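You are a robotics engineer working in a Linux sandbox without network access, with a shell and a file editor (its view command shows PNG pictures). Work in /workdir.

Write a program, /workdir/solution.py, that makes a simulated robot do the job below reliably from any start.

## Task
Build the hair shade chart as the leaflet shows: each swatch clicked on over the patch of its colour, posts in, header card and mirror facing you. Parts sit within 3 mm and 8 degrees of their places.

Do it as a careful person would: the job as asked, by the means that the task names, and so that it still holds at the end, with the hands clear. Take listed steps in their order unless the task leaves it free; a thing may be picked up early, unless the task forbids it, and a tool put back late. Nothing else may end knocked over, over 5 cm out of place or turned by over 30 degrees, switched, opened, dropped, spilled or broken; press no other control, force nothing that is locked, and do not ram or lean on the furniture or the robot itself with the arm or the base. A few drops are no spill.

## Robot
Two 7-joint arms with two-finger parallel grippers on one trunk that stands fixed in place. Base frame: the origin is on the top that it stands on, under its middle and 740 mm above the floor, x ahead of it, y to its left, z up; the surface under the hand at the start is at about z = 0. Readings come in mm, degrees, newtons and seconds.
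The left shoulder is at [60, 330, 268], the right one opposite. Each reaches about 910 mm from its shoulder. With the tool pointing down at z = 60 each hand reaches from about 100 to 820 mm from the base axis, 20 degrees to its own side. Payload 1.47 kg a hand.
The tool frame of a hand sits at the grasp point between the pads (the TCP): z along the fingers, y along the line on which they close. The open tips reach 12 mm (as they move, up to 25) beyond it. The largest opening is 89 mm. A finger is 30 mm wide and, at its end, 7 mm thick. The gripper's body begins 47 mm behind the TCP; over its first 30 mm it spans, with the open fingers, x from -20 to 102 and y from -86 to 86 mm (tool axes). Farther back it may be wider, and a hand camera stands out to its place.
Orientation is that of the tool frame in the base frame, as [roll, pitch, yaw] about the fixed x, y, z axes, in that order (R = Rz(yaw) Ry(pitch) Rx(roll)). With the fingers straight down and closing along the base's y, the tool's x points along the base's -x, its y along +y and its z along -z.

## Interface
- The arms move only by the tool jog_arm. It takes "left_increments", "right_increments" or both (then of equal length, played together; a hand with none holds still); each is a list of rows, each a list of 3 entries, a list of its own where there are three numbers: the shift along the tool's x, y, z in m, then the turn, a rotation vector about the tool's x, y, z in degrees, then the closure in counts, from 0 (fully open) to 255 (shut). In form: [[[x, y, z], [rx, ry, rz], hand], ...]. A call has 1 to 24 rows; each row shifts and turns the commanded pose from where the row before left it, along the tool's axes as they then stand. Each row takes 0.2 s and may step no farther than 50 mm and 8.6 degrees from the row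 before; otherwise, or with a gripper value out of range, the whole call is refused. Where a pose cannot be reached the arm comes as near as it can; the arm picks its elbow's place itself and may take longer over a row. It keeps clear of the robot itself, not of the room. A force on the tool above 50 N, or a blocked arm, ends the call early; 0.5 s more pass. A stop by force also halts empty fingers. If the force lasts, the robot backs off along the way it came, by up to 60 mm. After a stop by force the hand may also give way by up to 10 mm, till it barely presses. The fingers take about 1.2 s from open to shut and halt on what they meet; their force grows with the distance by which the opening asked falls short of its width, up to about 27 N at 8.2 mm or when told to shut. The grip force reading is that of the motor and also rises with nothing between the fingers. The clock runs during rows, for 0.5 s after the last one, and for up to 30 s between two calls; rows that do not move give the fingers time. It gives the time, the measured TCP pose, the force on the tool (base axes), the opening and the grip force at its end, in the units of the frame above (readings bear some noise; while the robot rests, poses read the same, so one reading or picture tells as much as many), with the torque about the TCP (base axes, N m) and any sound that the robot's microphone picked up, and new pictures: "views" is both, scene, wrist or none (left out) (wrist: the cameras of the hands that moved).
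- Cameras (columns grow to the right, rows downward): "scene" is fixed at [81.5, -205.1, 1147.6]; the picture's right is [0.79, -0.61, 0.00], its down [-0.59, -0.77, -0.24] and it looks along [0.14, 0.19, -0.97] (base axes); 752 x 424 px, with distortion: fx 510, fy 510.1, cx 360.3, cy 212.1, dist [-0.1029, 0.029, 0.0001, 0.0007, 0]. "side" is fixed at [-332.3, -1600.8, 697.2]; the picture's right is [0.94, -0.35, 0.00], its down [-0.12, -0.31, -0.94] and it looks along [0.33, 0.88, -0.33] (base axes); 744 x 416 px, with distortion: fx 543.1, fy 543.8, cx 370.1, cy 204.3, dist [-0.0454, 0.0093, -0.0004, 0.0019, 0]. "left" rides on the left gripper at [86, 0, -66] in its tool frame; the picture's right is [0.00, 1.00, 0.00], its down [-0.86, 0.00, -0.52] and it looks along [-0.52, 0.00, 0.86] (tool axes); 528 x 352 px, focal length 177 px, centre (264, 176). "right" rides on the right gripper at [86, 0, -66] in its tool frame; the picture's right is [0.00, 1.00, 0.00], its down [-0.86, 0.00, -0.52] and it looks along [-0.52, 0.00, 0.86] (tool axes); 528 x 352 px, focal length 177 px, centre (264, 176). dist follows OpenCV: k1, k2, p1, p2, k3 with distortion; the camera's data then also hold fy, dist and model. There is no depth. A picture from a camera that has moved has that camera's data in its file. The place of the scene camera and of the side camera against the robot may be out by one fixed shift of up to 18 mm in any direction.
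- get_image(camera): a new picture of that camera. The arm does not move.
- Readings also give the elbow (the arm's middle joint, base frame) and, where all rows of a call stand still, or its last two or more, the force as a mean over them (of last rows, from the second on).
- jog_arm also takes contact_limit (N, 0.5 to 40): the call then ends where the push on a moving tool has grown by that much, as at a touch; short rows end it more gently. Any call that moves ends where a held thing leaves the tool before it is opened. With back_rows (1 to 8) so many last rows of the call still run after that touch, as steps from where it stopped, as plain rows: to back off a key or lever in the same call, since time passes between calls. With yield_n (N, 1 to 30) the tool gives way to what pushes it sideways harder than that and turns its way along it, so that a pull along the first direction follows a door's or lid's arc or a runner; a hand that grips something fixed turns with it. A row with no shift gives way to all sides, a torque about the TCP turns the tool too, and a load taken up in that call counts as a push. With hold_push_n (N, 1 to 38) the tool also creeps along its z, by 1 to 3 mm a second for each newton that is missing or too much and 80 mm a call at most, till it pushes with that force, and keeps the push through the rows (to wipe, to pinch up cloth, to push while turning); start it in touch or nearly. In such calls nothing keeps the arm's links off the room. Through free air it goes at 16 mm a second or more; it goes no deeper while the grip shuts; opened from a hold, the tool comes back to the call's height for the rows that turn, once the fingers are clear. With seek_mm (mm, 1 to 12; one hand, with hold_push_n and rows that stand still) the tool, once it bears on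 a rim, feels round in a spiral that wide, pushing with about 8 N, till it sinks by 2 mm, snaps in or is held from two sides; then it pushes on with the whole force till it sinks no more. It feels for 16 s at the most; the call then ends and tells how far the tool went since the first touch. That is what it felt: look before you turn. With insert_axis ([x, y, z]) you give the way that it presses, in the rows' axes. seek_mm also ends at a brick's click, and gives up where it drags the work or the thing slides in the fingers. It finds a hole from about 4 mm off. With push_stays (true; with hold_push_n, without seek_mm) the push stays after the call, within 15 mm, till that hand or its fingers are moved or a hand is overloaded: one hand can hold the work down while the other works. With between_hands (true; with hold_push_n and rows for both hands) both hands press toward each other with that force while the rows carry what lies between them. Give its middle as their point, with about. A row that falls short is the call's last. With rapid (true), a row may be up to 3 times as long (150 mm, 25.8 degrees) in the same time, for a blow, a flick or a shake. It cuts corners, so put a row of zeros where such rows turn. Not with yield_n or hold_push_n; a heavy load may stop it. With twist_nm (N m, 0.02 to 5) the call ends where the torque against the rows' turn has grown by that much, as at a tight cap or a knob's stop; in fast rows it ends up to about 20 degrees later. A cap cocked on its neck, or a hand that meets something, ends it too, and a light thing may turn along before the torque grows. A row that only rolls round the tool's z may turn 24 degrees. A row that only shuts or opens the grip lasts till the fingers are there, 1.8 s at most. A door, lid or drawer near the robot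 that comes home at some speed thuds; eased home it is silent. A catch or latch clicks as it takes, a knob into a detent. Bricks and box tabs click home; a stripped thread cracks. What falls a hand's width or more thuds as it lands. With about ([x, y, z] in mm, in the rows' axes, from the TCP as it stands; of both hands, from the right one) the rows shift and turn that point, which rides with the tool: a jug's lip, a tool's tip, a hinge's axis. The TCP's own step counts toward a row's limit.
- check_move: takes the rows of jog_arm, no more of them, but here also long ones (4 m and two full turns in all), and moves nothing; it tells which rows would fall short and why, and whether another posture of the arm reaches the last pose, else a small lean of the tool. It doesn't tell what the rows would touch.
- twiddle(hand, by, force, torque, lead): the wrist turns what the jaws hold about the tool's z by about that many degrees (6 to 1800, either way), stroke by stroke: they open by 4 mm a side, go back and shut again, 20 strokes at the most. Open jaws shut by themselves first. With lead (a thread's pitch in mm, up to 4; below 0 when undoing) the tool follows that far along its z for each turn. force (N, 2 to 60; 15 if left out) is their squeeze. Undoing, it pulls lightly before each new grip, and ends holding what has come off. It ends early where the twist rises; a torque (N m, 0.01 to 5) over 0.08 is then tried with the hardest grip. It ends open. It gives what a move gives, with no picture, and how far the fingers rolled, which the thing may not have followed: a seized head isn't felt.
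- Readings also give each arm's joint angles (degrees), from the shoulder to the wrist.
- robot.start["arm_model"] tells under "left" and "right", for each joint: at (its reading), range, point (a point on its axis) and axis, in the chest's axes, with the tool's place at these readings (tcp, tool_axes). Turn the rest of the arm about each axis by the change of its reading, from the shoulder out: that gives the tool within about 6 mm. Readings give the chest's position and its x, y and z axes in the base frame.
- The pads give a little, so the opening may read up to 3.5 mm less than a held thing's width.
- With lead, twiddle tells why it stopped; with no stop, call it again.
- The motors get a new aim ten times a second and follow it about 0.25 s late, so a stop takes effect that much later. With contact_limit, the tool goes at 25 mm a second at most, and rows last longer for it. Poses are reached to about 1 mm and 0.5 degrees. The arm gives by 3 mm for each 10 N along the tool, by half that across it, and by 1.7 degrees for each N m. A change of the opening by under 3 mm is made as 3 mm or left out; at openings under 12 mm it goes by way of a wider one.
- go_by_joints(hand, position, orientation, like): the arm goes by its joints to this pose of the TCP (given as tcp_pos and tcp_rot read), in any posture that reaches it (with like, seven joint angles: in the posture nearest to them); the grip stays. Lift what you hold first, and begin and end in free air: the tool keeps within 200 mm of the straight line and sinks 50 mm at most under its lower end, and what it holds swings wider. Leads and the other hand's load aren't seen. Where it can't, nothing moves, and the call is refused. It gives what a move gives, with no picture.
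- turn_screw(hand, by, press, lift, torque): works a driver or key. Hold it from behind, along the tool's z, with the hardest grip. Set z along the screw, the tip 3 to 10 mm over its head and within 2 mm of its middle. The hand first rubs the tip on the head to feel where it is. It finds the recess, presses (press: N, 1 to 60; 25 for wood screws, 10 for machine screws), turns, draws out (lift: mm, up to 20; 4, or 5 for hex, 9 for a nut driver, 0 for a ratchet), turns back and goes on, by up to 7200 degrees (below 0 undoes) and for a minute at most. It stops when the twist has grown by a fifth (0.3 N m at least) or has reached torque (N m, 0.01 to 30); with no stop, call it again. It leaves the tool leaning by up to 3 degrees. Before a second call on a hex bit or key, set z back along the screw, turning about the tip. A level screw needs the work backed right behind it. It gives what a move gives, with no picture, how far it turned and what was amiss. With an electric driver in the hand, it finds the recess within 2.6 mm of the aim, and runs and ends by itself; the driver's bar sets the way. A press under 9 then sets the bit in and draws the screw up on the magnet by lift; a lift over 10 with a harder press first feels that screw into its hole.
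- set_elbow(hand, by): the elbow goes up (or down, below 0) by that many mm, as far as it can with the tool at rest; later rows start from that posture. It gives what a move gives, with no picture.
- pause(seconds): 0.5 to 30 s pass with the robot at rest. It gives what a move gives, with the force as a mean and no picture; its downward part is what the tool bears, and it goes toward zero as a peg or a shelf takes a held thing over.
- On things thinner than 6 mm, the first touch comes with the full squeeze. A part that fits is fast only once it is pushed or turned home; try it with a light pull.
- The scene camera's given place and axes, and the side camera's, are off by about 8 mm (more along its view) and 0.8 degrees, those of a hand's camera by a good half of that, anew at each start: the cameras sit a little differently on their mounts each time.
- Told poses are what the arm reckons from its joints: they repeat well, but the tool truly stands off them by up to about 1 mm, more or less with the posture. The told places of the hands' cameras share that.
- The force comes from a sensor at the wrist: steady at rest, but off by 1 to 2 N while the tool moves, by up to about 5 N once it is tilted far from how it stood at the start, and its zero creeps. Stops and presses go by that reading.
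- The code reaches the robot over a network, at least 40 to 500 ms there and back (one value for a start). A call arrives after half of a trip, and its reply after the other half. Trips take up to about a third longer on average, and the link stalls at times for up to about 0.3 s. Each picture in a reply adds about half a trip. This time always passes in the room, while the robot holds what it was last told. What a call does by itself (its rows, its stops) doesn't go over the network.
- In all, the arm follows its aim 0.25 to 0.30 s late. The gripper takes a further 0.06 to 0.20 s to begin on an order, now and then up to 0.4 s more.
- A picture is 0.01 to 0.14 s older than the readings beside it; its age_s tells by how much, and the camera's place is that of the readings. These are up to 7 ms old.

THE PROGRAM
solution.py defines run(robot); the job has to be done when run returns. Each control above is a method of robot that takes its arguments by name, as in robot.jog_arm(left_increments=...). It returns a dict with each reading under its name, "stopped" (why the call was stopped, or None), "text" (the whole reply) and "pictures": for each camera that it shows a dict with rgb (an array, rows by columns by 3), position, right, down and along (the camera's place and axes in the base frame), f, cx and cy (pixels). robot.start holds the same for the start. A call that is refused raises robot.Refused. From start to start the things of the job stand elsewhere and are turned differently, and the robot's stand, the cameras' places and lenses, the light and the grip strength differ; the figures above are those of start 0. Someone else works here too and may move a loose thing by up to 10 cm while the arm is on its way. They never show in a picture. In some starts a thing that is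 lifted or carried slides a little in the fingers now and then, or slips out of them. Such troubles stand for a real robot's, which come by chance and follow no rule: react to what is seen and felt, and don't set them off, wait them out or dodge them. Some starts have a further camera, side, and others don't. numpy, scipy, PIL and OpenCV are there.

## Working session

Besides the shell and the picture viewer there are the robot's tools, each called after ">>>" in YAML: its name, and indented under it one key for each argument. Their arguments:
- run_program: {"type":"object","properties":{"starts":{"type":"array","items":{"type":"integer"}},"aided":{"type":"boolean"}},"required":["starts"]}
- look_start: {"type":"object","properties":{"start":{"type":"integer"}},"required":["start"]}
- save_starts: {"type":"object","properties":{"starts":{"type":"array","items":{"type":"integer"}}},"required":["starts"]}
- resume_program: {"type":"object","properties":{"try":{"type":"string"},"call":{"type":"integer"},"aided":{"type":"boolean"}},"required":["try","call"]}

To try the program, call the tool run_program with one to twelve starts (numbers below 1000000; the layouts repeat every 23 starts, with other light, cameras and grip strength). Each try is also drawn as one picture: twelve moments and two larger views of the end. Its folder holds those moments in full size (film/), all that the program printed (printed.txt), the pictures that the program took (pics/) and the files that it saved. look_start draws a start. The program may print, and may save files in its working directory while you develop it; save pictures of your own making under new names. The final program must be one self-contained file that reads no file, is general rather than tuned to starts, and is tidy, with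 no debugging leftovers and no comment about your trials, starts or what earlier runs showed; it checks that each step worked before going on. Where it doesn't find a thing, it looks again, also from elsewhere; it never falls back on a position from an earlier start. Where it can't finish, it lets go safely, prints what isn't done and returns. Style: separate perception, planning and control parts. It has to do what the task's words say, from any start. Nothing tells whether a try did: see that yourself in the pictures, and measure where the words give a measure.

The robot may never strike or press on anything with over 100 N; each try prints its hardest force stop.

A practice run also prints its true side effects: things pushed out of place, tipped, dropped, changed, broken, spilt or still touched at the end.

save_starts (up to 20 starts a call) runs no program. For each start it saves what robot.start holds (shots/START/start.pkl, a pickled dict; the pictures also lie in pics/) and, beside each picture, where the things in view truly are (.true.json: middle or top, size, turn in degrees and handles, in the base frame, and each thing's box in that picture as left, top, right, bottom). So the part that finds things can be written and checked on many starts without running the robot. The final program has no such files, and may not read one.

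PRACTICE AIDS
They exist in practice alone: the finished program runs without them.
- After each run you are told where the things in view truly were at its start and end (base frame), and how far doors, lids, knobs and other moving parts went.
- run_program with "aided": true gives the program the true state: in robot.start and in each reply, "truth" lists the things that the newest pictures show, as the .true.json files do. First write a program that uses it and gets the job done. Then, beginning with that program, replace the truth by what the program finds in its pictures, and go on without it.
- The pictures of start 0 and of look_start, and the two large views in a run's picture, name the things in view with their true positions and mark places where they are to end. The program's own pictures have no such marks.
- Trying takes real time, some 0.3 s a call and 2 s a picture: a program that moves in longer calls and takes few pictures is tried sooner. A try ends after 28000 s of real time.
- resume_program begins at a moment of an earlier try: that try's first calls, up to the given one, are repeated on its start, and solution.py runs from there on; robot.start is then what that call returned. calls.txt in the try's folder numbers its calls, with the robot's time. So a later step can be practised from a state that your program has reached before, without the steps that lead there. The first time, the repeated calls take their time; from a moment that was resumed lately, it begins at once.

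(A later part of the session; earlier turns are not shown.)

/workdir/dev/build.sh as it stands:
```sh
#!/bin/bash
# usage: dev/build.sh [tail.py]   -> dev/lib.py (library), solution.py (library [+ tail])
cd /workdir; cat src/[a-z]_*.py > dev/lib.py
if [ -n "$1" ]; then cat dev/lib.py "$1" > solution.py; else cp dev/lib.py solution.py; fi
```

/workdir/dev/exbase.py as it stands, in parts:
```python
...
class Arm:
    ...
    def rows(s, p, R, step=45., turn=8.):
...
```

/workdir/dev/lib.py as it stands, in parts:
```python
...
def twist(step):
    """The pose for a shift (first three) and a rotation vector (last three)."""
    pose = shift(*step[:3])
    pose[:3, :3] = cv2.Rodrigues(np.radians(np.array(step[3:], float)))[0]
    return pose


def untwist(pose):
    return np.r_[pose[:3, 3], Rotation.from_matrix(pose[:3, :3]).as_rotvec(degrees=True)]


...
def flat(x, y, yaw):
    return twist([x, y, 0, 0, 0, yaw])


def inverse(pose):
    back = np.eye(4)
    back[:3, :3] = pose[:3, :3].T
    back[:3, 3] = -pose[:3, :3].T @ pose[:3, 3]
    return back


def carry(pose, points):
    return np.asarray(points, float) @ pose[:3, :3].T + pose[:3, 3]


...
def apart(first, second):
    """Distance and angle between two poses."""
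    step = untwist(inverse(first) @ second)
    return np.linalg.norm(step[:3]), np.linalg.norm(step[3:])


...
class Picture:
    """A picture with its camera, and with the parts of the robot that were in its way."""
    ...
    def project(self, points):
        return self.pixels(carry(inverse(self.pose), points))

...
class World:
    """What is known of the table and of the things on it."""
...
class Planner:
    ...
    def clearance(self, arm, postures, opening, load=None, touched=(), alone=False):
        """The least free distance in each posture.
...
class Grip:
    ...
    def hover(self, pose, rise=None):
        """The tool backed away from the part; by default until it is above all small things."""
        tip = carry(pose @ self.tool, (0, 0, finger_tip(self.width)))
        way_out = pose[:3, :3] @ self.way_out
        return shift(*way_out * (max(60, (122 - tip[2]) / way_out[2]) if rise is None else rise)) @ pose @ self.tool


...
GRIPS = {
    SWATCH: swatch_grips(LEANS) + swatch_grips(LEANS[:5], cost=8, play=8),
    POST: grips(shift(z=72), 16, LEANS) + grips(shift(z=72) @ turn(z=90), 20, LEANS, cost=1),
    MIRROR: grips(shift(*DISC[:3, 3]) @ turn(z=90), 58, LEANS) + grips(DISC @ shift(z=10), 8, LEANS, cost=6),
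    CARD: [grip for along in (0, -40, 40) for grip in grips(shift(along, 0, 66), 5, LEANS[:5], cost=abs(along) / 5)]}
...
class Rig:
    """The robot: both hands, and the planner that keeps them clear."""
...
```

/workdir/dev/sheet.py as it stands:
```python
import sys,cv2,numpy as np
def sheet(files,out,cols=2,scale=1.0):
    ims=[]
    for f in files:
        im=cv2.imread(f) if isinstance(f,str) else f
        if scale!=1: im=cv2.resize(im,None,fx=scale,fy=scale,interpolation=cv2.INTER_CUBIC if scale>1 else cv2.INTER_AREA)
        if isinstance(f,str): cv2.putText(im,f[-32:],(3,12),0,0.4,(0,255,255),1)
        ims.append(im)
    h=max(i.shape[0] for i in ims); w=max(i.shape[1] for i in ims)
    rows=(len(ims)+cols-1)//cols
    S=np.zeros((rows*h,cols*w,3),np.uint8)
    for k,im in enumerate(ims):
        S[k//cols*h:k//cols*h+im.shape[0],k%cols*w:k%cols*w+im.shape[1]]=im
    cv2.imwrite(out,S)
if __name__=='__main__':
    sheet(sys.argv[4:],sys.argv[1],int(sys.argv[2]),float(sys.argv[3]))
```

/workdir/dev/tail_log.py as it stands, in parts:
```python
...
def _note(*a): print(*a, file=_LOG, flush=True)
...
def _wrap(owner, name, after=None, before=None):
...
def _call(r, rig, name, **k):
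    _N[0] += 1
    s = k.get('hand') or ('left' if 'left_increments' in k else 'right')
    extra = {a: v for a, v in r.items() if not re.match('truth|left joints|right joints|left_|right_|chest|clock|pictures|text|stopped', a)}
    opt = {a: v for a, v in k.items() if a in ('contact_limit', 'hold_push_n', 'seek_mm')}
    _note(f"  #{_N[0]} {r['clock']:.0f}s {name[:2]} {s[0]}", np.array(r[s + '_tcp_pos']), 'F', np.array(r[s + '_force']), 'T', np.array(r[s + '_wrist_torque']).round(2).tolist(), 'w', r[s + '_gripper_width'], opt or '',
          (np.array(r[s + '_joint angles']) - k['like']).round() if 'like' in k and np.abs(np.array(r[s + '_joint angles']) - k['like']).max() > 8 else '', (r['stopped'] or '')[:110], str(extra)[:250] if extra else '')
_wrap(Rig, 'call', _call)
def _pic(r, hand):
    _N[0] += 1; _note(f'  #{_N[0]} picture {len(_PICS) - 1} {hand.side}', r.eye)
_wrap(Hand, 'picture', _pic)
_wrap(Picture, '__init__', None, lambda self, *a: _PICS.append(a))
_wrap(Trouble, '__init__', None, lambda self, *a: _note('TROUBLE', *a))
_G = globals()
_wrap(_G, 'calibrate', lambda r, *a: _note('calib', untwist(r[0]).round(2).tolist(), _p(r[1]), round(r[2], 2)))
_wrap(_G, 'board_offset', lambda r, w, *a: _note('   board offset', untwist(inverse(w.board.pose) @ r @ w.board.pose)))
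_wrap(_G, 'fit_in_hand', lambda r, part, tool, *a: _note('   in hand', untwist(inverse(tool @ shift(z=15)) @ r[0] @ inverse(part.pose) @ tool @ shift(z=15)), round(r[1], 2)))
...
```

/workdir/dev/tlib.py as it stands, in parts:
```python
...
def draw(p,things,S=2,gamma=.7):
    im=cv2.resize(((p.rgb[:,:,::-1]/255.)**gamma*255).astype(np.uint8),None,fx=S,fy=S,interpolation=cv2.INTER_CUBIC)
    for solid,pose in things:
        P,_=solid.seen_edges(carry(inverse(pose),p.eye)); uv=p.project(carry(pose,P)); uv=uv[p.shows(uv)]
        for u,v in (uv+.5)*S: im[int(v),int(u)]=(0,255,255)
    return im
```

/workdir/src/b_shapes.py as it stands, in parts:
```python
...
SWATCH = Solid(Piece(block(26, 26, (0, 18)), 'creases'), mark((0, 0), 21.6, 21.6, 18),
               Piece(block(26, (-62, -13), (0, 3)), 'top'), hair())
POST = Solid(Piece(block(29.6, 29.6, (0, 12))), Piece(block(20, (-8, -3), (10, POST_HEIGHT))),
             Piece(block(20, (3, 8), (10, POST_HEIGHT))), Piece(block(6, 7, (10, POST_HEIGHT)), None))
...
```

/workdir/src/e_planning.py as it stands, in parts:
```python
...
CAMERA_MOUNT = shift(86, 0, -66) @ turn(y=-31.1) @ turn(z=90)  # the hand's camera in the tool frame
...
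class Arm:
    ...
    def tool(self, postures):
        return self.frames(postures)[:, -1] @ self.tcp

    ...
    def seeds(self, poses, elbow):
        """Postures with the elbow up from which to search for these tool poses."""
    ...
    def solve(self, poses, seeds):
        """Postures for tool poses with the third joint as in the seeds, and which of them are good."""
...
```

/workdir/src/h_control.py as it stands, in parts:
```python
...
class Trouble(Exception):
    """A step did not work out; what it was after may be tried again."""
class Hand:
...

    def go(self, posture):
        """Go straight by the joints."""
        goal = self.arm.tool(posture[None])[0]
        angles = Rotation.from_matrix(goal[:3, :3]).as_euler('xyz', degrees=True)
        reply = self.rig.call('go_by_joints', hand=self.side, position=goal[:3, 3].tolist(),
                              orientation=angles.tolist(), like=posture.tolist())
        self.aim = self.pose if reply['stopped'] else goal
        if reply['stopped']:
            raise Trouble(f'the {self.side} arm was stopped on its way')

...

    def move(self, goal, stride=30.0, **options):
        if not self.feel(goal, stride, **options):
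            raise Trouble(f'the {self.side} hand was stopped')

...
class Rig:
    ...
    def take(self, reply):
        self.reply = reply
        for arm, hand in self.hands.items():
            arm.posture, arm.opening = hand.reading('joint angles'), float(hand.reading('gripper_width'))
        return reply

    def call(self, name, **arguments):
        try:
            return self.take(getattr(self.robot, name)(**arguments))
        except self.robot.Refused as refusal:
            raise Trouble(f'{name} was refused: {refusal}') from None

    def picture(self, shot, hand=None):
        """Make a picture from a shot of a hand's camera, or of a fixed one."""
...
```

```bash
cd /workdir; cut -c1-260 runs/012_start0/log.txt | grep -v "^  #.* go \|^  File\|^    [a-z^~]" | sed -n '1,400p' | awk '/^PLAN/{n++} n<3||n>5' | grep -v "picture"; tail -3 runs/012_start0/calls.txt; wc -l solution.py
```

```text
  #1 2s jo l [459.   55.3 330.1] F [-0.4 -0.1 -0.2] T [0.01, -0.05, 0.01] w 88.8    
  #2 3s jo r [ 418.8 -328.2  329.7] F [ 0.  -0.1  0. ] T [0.02, -0.01, 0.0] w 88.8    
calib [-1.84, -0.9, -2.95, 0.05, 0.16, 0.14] [335.3 -10.4   0. ] h89.9 t0.0 0.55
calib [-1.88, -0.91, -3.26, 0.06, 0.16, 0.14] [335.5 -10.4   0. ] h-90.1 t0.0 0.95
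calib [-1.88, -0.91, -3.26, 0.06, 0.16, 0.14] [335.5 -10.4   0. ] h-90.1 t0.0 0.95
calib [1.25, 2.54, 4.07, 0.43, 0.42, -0.1] [336.4  -9.7   0. ] h-89.9 t0.0 0.94
parts [('swatch', '[393.  191.4   0. ] h-135.0 t0.0'), ('swatch', '[ 53.4 227.5   0. ] h38.5 t0.0'), ('mirror', '[ 589.9 -294.3    0. ] h21.4 t0.0'), ('swatch', '[333.9 328.5   0. ] h-165.7 t0.0'), ('swatch', '[ 420.6 -251.4    0. ] h127.9 t0.0'), ('post', '[ 
clutter [(array([ 620.1, -640.1]), array([ 752.1, -476.1]))]
calib [-2.37, -1.07, -3.18, 0.03, 0.21, 0.09] [335.8 -10.5   0. ] h-90.0 t0.0 0.96
calib [1.8, 2.14, 4.1, 0.38, 0.38, -0.02] [336.9  -9.5   0. ] h-90.0 t0.0 0.94
PLAN swatch for patch 1 [ 489.3 -471.3    0. ] h-130.3 t0.0 right grip 1 cost 1.1 = g0.0 p0.0 q0.0 -> [374.4  90.   18. ] h-90.0 t0.0
  #53 118s jo r [349.3  -8.2 177.4] F [-0.1  0.   0.1] T [-0.01, -0.03, 0.02] w 41.2    
     fit [-1.1  0.9  0.   0.   0.   0.3] 0.89
  #56 122s jo r [ 491.2 -471.   147.5] F [-0.2  0.3  0.1] T [-0.05, -0.03, 0.01] w 41.2    
  #57 127s jo r [ 490.3 -471.    28.2] F [-0.2  0.   0.5] T [0.0, -0.03, 0.02] w 41.2 {'contact_limit': 5.0}   
  #58 129s jo r [ 490.3 -471.    28.2] F [-0.4  0.1  0.5] T [0.0, -0.04, 0.02] w 26.0    
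  #59 130s jo r [ 490.8 -471.1   80.4] F [-0.3 -0.1  0.2] T [0.02, -0.05, 0.01] w 26.0    
  #62 138s jo r [373.9  90.3  60.6] F [-0.7  0.2  0. ] T [-0.03, -0.11, 0.02] w 26.0 {'contact_limit': 5.0}   
     fit [ 0.1  0.3  0.   0.  -0.   0. ] 0.75
     fit [ 0.2 -0.9 -2.5  2.1 -0.1  0.4] 0.67
   in hand [ 0.3  0.1 -0.  -0.   0.  -0. ] 0.75
   board offset [ 0.3 -1.  -0.5 -0.   0.  -0. ]
  #64 140s jo r [375.1  91.   56.9] F [-0.9  0.1 -0.4] T [-0.02, -0.14, 0.01] w 26.0    
  #65 145s jo r [374.5  89.9  46.4] F [0.  0.6 1.4] T [-0.06, -0.08, 0.0] w 26.0 {'hold_push_n': 24, 'seek_mm': 4}  stopped in row 8 (right hand): it sank and bears again, or is held from two sides; the commanded pose is now t {'the right tool went since the f
  #66 146s jo r [374.4  89.9  46.3] F [-0.5  0.4  0. ] T [-0.06, -0.08, 0.01] w 34.4    
  #67 148s jo r [374.1  89.5 146.9] F [-0.5 -0.1  0. ] T [0.01, -0.08, 0.01] w 34.4    
     fit [-0.6  0.1  0.  -0.3  0.   0.2] 0.9
   board offset [ 0.4 -0.6 -0.2  0.1 -0.  -0. ]
SITS swatch for patch 1 True
PLAN swatch for patch 2 [333.8 328.3   0. ] h-165.4 t0.0 right grip 0 cost 1.8 = g0.0 p0.0 q0.0 -> [374.4  36.   18. ] h-90.0 t0.0
  #70 152s jo r [374.2  89.7 146.5] F [-0.4  0.  -0.1] T [0.0, -0.05, 0.01] w 41.2    
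     fit [-1.4  0.1  0.   0.   0.  -0. ] 0.94
  #73 156s jo r [335.1 327.1 147.1] F [-0.4  0.1 -0.1] T [0.0, -0.06, 0.01] w 41.2    
  #74 161s jo r [334.9 329.1  28.1] F [-0.4  0.1 -0.2] T [-0.02, -0.06, 0.01] w 41.2 {'contact_limit': 5.0}   
  #75 163s jo r [335.9 328.5  28.4] F [-0.7  0.3  0. ] T [-0.04, -0.11, 0.01] w 26.0    
  #76 165s jo r [335.2 328.8  81.5] F [-0.5  0.4 -0.1] T [-0.06, -0.08, 0.0] w 26.0    
  #78 170s jo r [374.   35.5  60. ] F [-0.2  0.  -0.3] T [0.0, -0.04, 0.01] w 26.0 {'contact_limit': 5.0}   
     fit [-0.4 -0.  -0.  -0.   0.  -0.2] 0.77
     fit [-0.3 -0.5  0.3 -1.5  0.  -0.6] 0.78
   in hand [ 0.   0.4  0.  -0.   0.   0.2] 0.77
   board offset [ 0.5 -1.   0.   0.1 -0.  -0. ]
  #80 171s jo r [375.6  35.8  56.1] F [-0.6  0.1 -0.2] T [-0.02, -0.1, 0.01] w 26.0    
  #81 174s jo r [375.   36.1  46.4] F [-0.8  0.7  0.7] T [0.01, -0.12, 0.01] w 26.0 {'hold_push_n': 24, 'seek_mm': 4}  stopped in row 8 (right hand): it sank and bears again, or is held from two sides; the commanded pose is now t {'the right tool went since th
  #82 176s jo r [374.9  36.   46.3] F [-0.4 -0.2  0.3] T [0.03, -0.06, 0.01] w 34.4    
  #83 177s jo r [374.9  36.2 147.9] F [-0.5  0.1  0.1] T [-0.02, -0.07, 0.01] w 34.4    
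     fit [-0.6  1.1 -0.   0.2 -0.   0.2] 0.96
   board offset [ 0.5 -0.7  0.   0.1 -0.  -0. ]
SITS swatch for patch 2 True
PLAN swatch for patch 6 [ 53.6 227.2   0. ] h38.6 t0.0 right grip 4 cost 3.0 = g1.6 p0.0 q0.0 -> [282.4  36.   18. ] h-90.0 t0.0
  #131 263s jo r [275.7  89.3 144.9] F [-1.   0.2 -0.1] T [-0.02, -0.16, 0.0] w 41.6    
TROUBLE go_by_joints was refused: it found no way there; nothing moved
Traceback (most recent call last):
<run_path>.Trouble: go_by_joints was refused: it found no way there; nothing moved

cpu 18.879826307000002
129 259.4 s get_image
130 261.9 s go_by_joints
131 263.0 s jog_arm
1629 solution.py
```

```bash
cd /workdir
grep -n "stopped in row" runs/012_start0/log.txt | head -1 | cut -c100-700
cat > dev/tail_x.py <<'E'

def run(robot):
    np.set_printoptions(suppress=True, precision=1, linewidth=200)
    st=dict(robot.start); print(list(st))
    world=World(); world.walls=np.array([[1.,0,-2000]]); world.floor=0
    rig=Rig(robot,world); L,R=rig.hands.values()
    print(L.arm.posture,R.arm.posture)
    pose=flat(53.6,227.2,38.6); g=GRIPS[SWATCH][4]
    def check(h,poses):
        cur=h.pose; rows=[]
        for T in poses:
            s=untwist(inverse(cur)@T); rows.append([(s[:3]/1000).tolist(),s[3:].tolist(),h.closure]); cur=T
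        r=robot.check_move(**{h.side+'_increments':rows}); print(r['text'][:600])
    R.closure=136
    for gi in (4,6,7,0,1):
        g=GRIPS[SWATCH][gi]; tools=np.array([g.hover(pose),g.hover(pose,60),g.hover(pose,0)])
        q,good=R.arm.solve(tools,R.arm.seeds(tools,0))
        print(gi,q[0],good,rig.planner.clearance(R.arm,q,41,None,[1]))
        check(R,tools)
E
dev/build.sh dev/tail_x.py
```

```text
 24, 'seek_mm': 4}  stopped in row 8 (right hand): it sank and bears again, or is held from two sides; the commanded pose is now t {'the right tool went since the first touch': [-0.7, -1.0, -5.9], 'heard': 'snap'}
```

>>> resume_program:
  try: "012_start0"
  call: 131

```text
start 0: the program ran to its end; ended at 264 s after 5 calls; force stops 0; side effects: none; picture: runs/013_start0/film.png
truly, at the start (base frame, mm): grooved post middle [225.0, -215.0, 52.0], turned -11.0 degrees; grooved post middle [461.0, -350.0, 52.0], turned -124.0 degrees; header card middle [465.0, 310.0, 47.0], turned -90.0 degrees; small mirror middle [589.0, -289.0, 47.0], turned 21.0 degrees; black hair swatch middle [472.0, -456.0, 9.0], turned -130.0 degrees; brown hair swatch middle [329.0, 352.0, 9.0], turned -166.0 degrees; gold hair swatch middle [441.0, -236.0, 9.0], turned 128.0 degrees; silver hair swatch middle [88.0, 68.0, 9.0], turned -16.0 degrees; purple hair swatch middle [266.0, -268.0, 9.0], turned 89.0 degrees; red hair swatch middle [70.0, 209.0, 9.0], turned 39.0 degrees; orange hair swatch middle [377.0, 209.0, 9.0], turned -136.0 degrees; pink hair swatch middle [300.0, -369.0, 9.0], turned 99.0 degrees; leaflet middle [652.0, 20.0, 133.0], turned -93.0 degrees; sealed tint gloves carton middle [680.0, -550.0, 45.0], turned -82.0 degrees
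truly, at the end (base frame, mm): grooved post middle [225.0, -215.0, 52.0], turned -11.0 degrees; grooved post middle [461.0, -350.0, 52.0], turned -124.0 degrees; header card middle [465.0, 310.0, 47.0], turned -90.0 degrees; small mirror middle [589.0, -289.0, 47.0], turned 21.0 degrees; black hair swatch middle [350.0, 90.0, 27.0], turned -90.0 degrees; brown hair swatch middle [350.0, 36.0, 27.0], turned -90.0 degrees; gold hair swatch middle [351.0, -18.0, 27.0], turned -90.0 degrees; silver hair swatch middle [351.0, -72.0, 27.0], turned -91.0 degrees; purple hair swatch middle [258.0, 90.0, 27.0], turned -90.0 degrees; red hair swatch middle [70.0, 209.0, 9.0], turned 39.0 degrees; orange hair swatch middle [377.0, 209.0, 9.0], turned -136.0 degrees; pink hair swatch middle [300.0, -369.0, 9.0], turned 99.0 degrees; leaflet middle [652.0, 20.0, 133.0], turned -93.0 degrees
['stopped', 'text', 'clock', 'left_tcp_pos', 'left_tcp_rot', 'left_force', 'left_mean force', 'left_wrist_torque', 'left_gripper_width', 'left_grip_force', 'left_joint angles', 'left_elbow', 'right_tcp_pos', 'right_tcp_rot', 'right_force', 'right_mean force', 'right_wrist_torque', 'right_gripper_width', 'right_grip_force', 'right_joint angles', 'right_elbow', "right joints allow a turn about the tool's z of", 'chest position', 'chest axes', 'pictures', 'arm_model']
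[144.4 -40.1   1.4  90.    3.1 100.2  -2.8] [ 67.4   2.8   4.6 132.5 -41.9  43.4 -77.3]
4 [ 87.7  14.1   0.  116.9  15.7  38.6 127.7] [ True  True  True] [ 5.9 11.   9.7]
right hand would fall short: row 1, 2, 3 (row 1: joint 7 at its end (1 is at the shoulder); short by 6.0 mm and 3.0 degrees; another posture of the arm reaches the last pose)
6 [ 97.4  44.    0.   66.7 -14.1  93.6 150.9] [ True  True  True] [-36.  -37.6 -40.9]
right hand would fall short: row 1, 2, 3 (row 1: the arm would meet the other arm; short by 87.0 mm and 44.0 degrees; no clear posture reaches the last pose from here)
7 [ 86.7  11.2   0.  124.7  40.7  28.7 -75.5] [ True  True  True] [-9.7 -5.8 -4.6]
right hand would fall short: row 1, 2, 3 (row 1: the arm would meet the other arm; short by 45.0 mm and 13.0 degrees; no clear posture reaches the last pose from here; it does with the tool turned by [12.0, 9.0, 0.0] degrees about the base axes)
0 [ 90.7  21.    0.  103.2  -0.   55.8 142.1] [ True  True  True] [ -9.  -10.3 -17.1]
right hand would fall short: row 1, 2, 3 (row 1: the arm would meet the other arm; short by 40.0 mm and 19.0 degrees; no clear posture reaches the last pose from here; it does with the tool turned by [12.0, 9.0, 0.0] degrees about the base axes)
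1 [ 90.7  21.1   0.  103.1  -0.   55.8 -37.9] [ True  True  True] [-12.2 -13.8 -17.2]
right hand would fall short: row 1, 2, 3 (row 1: the arm would meet the other arm; short by 65.0 mm and 14.0 degrees; no clear posture reaches the last pose from here; it does with the tool turned by [30.0, -3.0, 0.0] degrees about the base axes)
```

```bash
cd /workdir; python3 - <<'E'
s=open('/workdir/src/h_control.py').read()
old=s[s.index("    def go(self"):s.index("    def move(self")]
new='''    def go(self, posture, halvings=2):
        """Go straight by the joints.  If that is refused, go in halves, and at last by rows along the same way."""
        start, goal = self.arm.posture, self.arm.tool(posture[None])[0]
        angles = Rotation.from_matrix(goal[:3, :3]).as_euler('xyz', degrees=True)
        try:
            arrived = not self.rig.call('go_by_joints', hand=self.side, position=goal[:3, 3].tolist(),
                                        orientation=angles.tolist(), like=posture.tolist())['stopped']
            self.aim = goal if arrived else self.pose
        except self.rig.robot.Refused:
            if halvings:
                self.go((start + posture) / 2, halvings - 1)
                return self.go(posture, halvings - 1)
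            arrived = self.follow(self.arm.tool(np.linspace(start, posture, int(np.abs(posture - start).sum() / 3) + 2)[1:]))
        if not arrived:
            raise Trouble(f'the {self.side} arm was stopped on its way')

    def jog(self, steps, **options):
        """Play rows of jog_arm, each given as a shift and a rotation vector."""
        rows = [[(step[:3] / 1000).tolist(), step[3:].tolist(), self.closure] for step in steps]
        return self.rig.call('jog_arm', **{f'{self.side}_increments': rows}, **options)

    def follow(self, poses, **options):
        """Go through poses that lie close together; tells whether the hand got to the last without being stopped."""
        steps = [untwist(inverse(before) @ after) for before, after in zip([self.aim, *poses], poses)]
        arrived = all(not self.jog(steps[first:first + 24], **options)['stopped'] for first in range(0, len(steps), 24))
        arrived = arrived and apart(self.pose, poses[-1])[0] < 5
        self.aim = poses[-1] if arrived else self.pose
        return arrived

    def feel(self, goal, stride=30.0, **options):
        """Go straight towards a pose; tells whether the hand got there."""
        step = untwist(inverse(self.aim) @ goal)
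        count = int(max(np.linalg.norm(step[:3]) / stride, np.linalg.norm(step[3:]) / 6)) + 1
        return self.follow([self.aim @ twist(step * (done + 1) / count) for done in range(count)], **options)

'''
s=s.replace(old,new)
s=s.replace('''        try:
            return self.take(getattr(self.robot, name)(**arguments))
        except self.robot.Refused as refusal:
            raise Trouble(f'{name} was refused: {refusal}') from None
''','''        return self.take(getattr(self.robot, name)(**arguments))
''')
open('/workdir/src/h_control.py','w').write(s)
s=open('/workdir/dev/tail_log.py').read()
s=s.replace("_wrap(Rig, 'call', _call)\n","""_wrap(Rig, 'call', _call)
_rc = Rig.call
def _rc2(rig, name, **k):
    try: return _rc(rig, name, **k)
    except rig.robot.Refused as e:
        _N[0] += 1; arm = [a for a in rig.hands if a.side == k.get('hand')]
        _note('REFUSED', e, np.array(k.get('position')), *[(a.posture, np.array(k['like']), rig.planner.clearance(a, np.linspace(a.posture, k['like'], 7), a.opening)) for a in arm]); raise
Rig.call = _rc2
""")
s=s.replace("(r['stopped'] or '')[:110]","re.sub(r'stopped in (row \\d+) \\(\\w+ hand\\)', r'\\1', r['stopped'] or '')[:70]").replace("str(extra)[:250]","str(extra).replace('tool went since the first touch', '')[:150]")
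open('/workdir/dev/tail_log.py','w').write(s)
E
dev/build.sh dev/tail_log.py
```

```text
(no output)
```

>>> run_program:
  starts: [0]

```text
start 0: the program ran to its end; ended at 411 s after 219 calls; force stops 0; side effects: sc post is still touched; picture: runs/014_start0/film.png
truly, at the start (base frame, mm): grooved post middle [225.0, -215.0, 52.0], turned -11.0 degrees; grooved post middle [461.0, -350.0, 52.0], turned -124.0 degrees; header card middle [465.0, 310.0, 47.0], turned -90.0 degrees; small mirror middle [589.0, -289.0, 47.0], turned 21.0 degrees; black hair swatch middle [472.0, -456.0, 9.0], turned -130.0 degrees; brown hair swatch middle [329.0, 352.0, 9.0], turned -166.0 degrees; gold hair swatch middle [441.0, -236.0, 9.0], turned 128.0 degrees; silver hair swatch middle [88.0, 68.0, 9.0], turned -16.0 degrees; purple hair swatch middle [266.0, -268.0, 9.0], turned 89.0 degrees; red hair swatch middle [70.0, 209.0, 9.0], turned 39.0 degrees; orange hair swatch middle [377.0, 209.0, 9.0], turned -136.0 degrees; pink hair swatch middle [300.0, -369.0, 9.0], turned 99.0 degrees; leaflet middle [652.0, 20.0, 133.0], turned -93.0 degrees; sealed tint gloves carton middle [680.0, -550.0, 45.0], turned -82.0 degrees
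truly, at the end (base frame, mm): grooved post middle [438.0, 102.0, 58.0], turned 90.0 degrees; grooved post middle [436.0, -112.0, 71.0], turned 86.0 degrees; header card middle [465.0, 310.0, 47.0], turned -90.0 degrees; small mirror middle [589.0, -289.0, 47.0], turned 21.0 degrees; black hair swatch middle [350.0, 90.0, 27.0], turned -90.0 degrees; brown hair swatch middle [350.0, 36.0, 27.0], turned -90.0 degrees; gold hair swatch middle [351.0, -18.0, 27.0], turned -90.0 degrees; silver hair swatch middle [351.0, -72.0, 27.0], turned -90.0 degrees; purple hair swatch middle [258.0, 90.0, 27.0], turned -91.0 degrees; red hair swatch middle [258.0, 36.0, 27.0], turned -90.0 degrees; orange hair swatch middle [259.0, -18.0, 27.0], turned -90.0 degrees; pink hair swatch middle [259.0, -72.0, 27.0], turned -90.0 degrees; leaflet middle [652.0, 20.0, 133.0], turned -93.0 degrees
  (ways[part.solid] if final else self.set_down)(transfer.goal)
    ~~~~~~~~~~~~~~~~~~~~~~~~~~~~~~~~~~~~~~~~~~~~~~^^^^^^^^^^^^^^^
  File "solution.py", line 1474, in plug_in
    raise Trouble(f'the {self.part.name} did not go into its socket')
<run_path>.Trouble: the post did not go into its socket
```

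```bash
cd /workdir; f=runs/014_start0/log.txt; grep -n "REFUSED" $f | cut -c1-250; awk '/^PLAN post/{n++} n>0' $f | grep -v "^  File\|^    [a-z^~(]" | cut -c1-200 | head -90
```

```text
PLAN post [ 223.8 -215.6    0. ] h169.9 t0.0 left grip 8 cost 4.5 = g0.0 p3.1 q0.0 -> [436.5 102.1   6. ] h-90.0 t0.0
  #178 353s go r [ 280.3 -202.9  630.3] F [-0.9 -0.2 -0.9] T [0.05, -0.18, -0.03] w 34.4    
  #179 355s jo l [447.  261.6 395.1] F [ 0.1 -0.1 -0.1] T [0.03, 0.03, 0.0] w 31.2    
  #180 356s go r [ 280.5 -202.5  630.2] F [-1.  -0.3 -0.4] T [0.07, -0.18, -0.01] w 34.4    
  #181 359s go l [ 223.  -215.4  146.9] F [ 0.1  0.  -0.1] T [0.0, 0.03, 0.01] w 31.2    
  #182 picture 46 left [ 135.  -202.5  215.8]
     fit [-0.2  0.5  0.   0.   0.  -1.2] 0.97
     fit [ 0.4  0.4  0.   0.   0.  -1.1] 0.72
  #183 360s jo l [ 224.4 -216.2  147.2] F [0.1 0.  0.1] T [0.01, 0.03, 0.0] w 31.2    
  #184 364s jo l [ 223.7 -216.5   87.8] F [ 0.  -0.1  0.1] T [0.02, 0.02, 0.01] w 31.2 {'contact_limit': 5.0}   
  #185 365s jo l [ 223.7 -216.5   87.4] F [-0.2 -0.1  0.3] T [0.01, -0.01, 0.01] w 16.0    
  #186 367s jo l [ 224.1 -216.   139.6] F [-0.3  0.1 -0.4] T [-0.01, -0.03, 0.0] w 16.0    
  #187 369s go l [436.5 102.4 145. ] F [ 0.  -0.1 -0.5] T [0.03, 0.02, 0.0] w 16.0    
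  #188 371s jo l [435.9 102.1 110.5] F [ 0.   0.  -0.5] T [0.02, 0.02, 0.01] w 16.0 {'contact_limit': 5.0}   
  #189 picture 47 left [437.4  12.9 179.1]
     fit [-0.4 -0.4  0.  -0.1 -0.   0. ] 0.95
     fit [ 5.4 -0.4  0.1 -0.1 -4.5  0.1] 0.7
   in hand [-0.4  0.3 -0.  -0.1  0.  -0. ] 0.95
   board offset [-0.7  0.3 -0.2  0.  -0.  -0. ]
  #190 372s jo l [436.8 100.4 107.5] F [-0.1  0.1 -0.6] T [0.0, 0.0, 0.01] w 16.0    
  #191 374s jo l [437.2 100.5  93.3] F [0.8 0.1 0.3] T [0.02, -0.03, 0.02] w 16.0 {'contact_limit': 3}  row 6: the force on the tool changed by as much as was asked; the comm 
  #192 376s jo l [436.4 101.1  93.3] F [-0.1  0.  -0.1] T [0.01, 0.01, 0.01] w 24.0    
  #193 377s jo l [436.3 101.2 153.2] F [-0.1  0.1  0. ] T [0.01, 0.03, 0.01] w 24.0    
  #194 picture 48 left [437.8  11.8 222. ]
     fit [-1.8 -0.7  0.  -0.7  0.5  0.3] 0.83
   board offset [-0.5  0.4 -0.2  0.  -0.   0.1]
SITS post True
PLAN post [ 459.7 -350.     0. ] h54.3 t0.0 right grip 8 cost 4.1 = g0.0 p3.1 q0.0 -> [ 436.5 -121.9    6. ] h-90.0 t0.0
  #195 380s go l [447.4 262.5 395.7] F [ 0.  -0.2 -0.2] T [0.04, 0.02, 0.0] w 24.0    
  #196 381s jo r [ 280.4 -202.6  630.1] F [-1.3 -0.2 -0.7] T [0.07, -0.22, -0.02] w 31.6    
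  #197 384s go r [ 460.2 -350.4  147. ] F [-0.9 -0.1 -0.2] T [0.02, -0.14, 0.01] w 31.6    
  #198 picture 49 right [ 510.6 -284.4  211.1]
     fit [ 0.5 -0.6  0.   0.   0.   2.2] 0.87
     fit [ 1.2 -0.4  0.   0.   0.   3.7] 0.61
  #199 385s jo r [ 460.4 -349.9  147.4] F [-0.6  0.  -0.3] T [0.01, -0.1, 0.01] w 31.6    
  #200 388s jo r [ 460.5 -349.5   87.6] F [-0.6 -0.1  0.1] T [0.03, -0.1, 0.02] w 31.6 {'contact_limit': 5.0}   
  #201 390s jo r [ 460.4 -349.5   87.6] F [-0.6 -0.1  0.1] T [0.02, -0.08, 0.02] w 16.0    
  #202 391s jo r [ 461.  -349.7  139.9] F [-0.6 -0.2 -0.1] T [0.04, -0.09, 0.0] w 16.0    
  #203 396s go r [ 436.6 -121.1  145.5] F [-1.  -0.1 -0.4] T [0.02, -0.15, 0.01] w 16.0  [-20.  -0.  20.  -0.   1.  -0.  -1.]  
  #204 398s jo r [ 436.8 -121.5  110. ] F [-0.6 -0.4 -0.7] T [0.06, -0.1, 0.01] w 16.0 {'contact_limit': 5.0}   
  #205 picture 50 right [ 436.2 -203.7  173.5]
     fit [ 0.2  0.6 -0.   0.2 -0.   0. ] 0.53
     fit [ 4.3  0.9  0.7  0.3 -2.2  0.3] 0.72
   in hand [ 1.6 -0.4 -0.6  0.3  2.2 -0.3] 0.72
   board offset [ 0.5 -0.8 -0.2  0.1  0.  -0. ]
  #206 399s jo r [ 438.1 -120.2  106.8] F [-0.6 -0.3 -0.4] T [0.05, -0.09, 0.02] w 16.0    
  #207 400s jo r [ 437.9 -120.3  105.1] F [-0.9 -0.5  0.3] T [0.06, -0.1, 0.01] w 16.0 {'contact_limit': 3}  row 3: the force on the tool changed by as much as was asked; the comm 
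  #208 401s jo r [ 436.7 -119.8  110.5] F [-0.8  0.1 -0.7] T [0.0, -0.13, 0.0] w 16.0 {'contact_limit': 5.0}   
  #209 picture 51 right [ 435.6 -204.4  170.6]
     fit [-0.3  0.6  0.   0.2  0.   0.1] 0.33
     fit [ 5.3  1.3  1.3  0.5 -3.   0.8] 0.6
   in hand [ 1.5 -0.7 -1.1  0.5  3.  -0.8] 0.6
   board offset [ 0.3 -0.8 -0.2  0.1  0.   0. ]
  #210 403s jo r [ 437.2 -118.8  106.3] F [-1.   0.2  1.3] T [-0.01, -0.05, 0.01] w 16.0    
  #211 404s jo r [ 437.3 -119.1  106.3] F [-1.  -0.4  0.1] T [0.03, -0.1, 0.01] w 16.0 {'contact_limit': 3}  row 2: the force on the tool changed by as much as was asked; the comm 
  #212 405s jo r [ 437.3 -119.5  109. ] F [-0.7 -0.1 -0.9] T [0.04, -0.1, 0.0] w 16.0 {'contact_limit': 5.0}   
  #213 picture 52 right [ 435.9 -206.9  164.7]
     fit [ 3.   0.9 -0.3  0.2 -0.2  0.3] 0.45
     fit [ 3.7  1.1 -0.5  0.4 -2.7  1.2] 0.58
   in hand [ 0.4 -0.5  0.7  0.3  2.8 -1.2] 0.58
   board offset [ 0.5 -0.9 -0.3  0.1  0.   0. ]
  #214 406s jo r [ 437.5 -119.3  106.7] F [-0.6 -0.1 -0.7] T [0.04, -0.1, 0.0] w 16.0    
  #215 407s jo r [ 438.9 -119.1  104.8] F [-0.1 -0.2  0.1] T [-0.02, -0.17, -0.01] w 16.0 {'contact_limit': 3}  row 3: the force on the tool changed by as much as was asked; the comm 
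  #216 408s jo r [ 436.9 -120.2  110. ] F [-0.4  0.2 -0.8] T [-0.01, -0.07, 0.0] w 16.0 {'contact_limit': 5.0}   
  #217 picture 53 right [ 434.  -210.   161.6]
     fit [ 2.3  2.  -0.3  0.5 -0.2  0.4] 0.56
     fit [ 3.1  2.3  0.1  1.1 -1.   1.4] 0.71
   in hand [ 1.8 -0.8 -0.3  0.9  1.  -1.5] 0.71
   board offset [ 0.4 -0.6 -0.3  0.1  0.   0. ]
  #218 410s jo r [ 437.2 -118.1  106.8] F [-0.6 -0.1 -0.6] T [0.02, -0.1, 0.0] w 16.0    
  #219 411s jo r [ 437.5 -117.9  106.1] F [-0.4 -0.4  0.3] T [0.04, -0.07, 0.0] w 16.0 {'contact_limit': 3}  row 2: the force on the tool changed by as much as was asked; the comm 
TROUBLE the post did not go into its socket
Traceback (most recent call last):
<run_path>.Trouble: the post did not go into its socket

cpu 20.830137419
```

```bash
cd /workdir; cat > dev/show.py <<'E'
from tlib import *
def crop(p,things,centre,half=70,S=4):
    im=draw(p,things,S); u,v=(p.project(np.array([centre]))[0]+.5)*S
    return cv2.getRectSubPix(im,(2*half*S,int(1.6*half*S)),(float(u),float(v)))
def load(run,*ns):
    A=pickle.load(open(f'/workdir/runs/{run}/pictures.pkl','rb')); return [Picture(*A[n]) for n in ns]
E
cat > /tmp/s.py <<'E'
import sys; sys.path.insert(0,'/workdir/dev')
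from show import *
ims=[]
for p in load('014_start0',47,50):
    tool=p.told@inverse(CAMERA_MOUNT); pose=tool@inverse(GRIPS[POST][8].tool)
    c=carry(pose,(0,0,40))
    ims+=[crop(p,[],c),crop(p,[(POST,pose)],c)]
sheet(ims,'/workdir/v/a.png',2)
E
python3 /tmp/s.py
```

```text
(no output)
```

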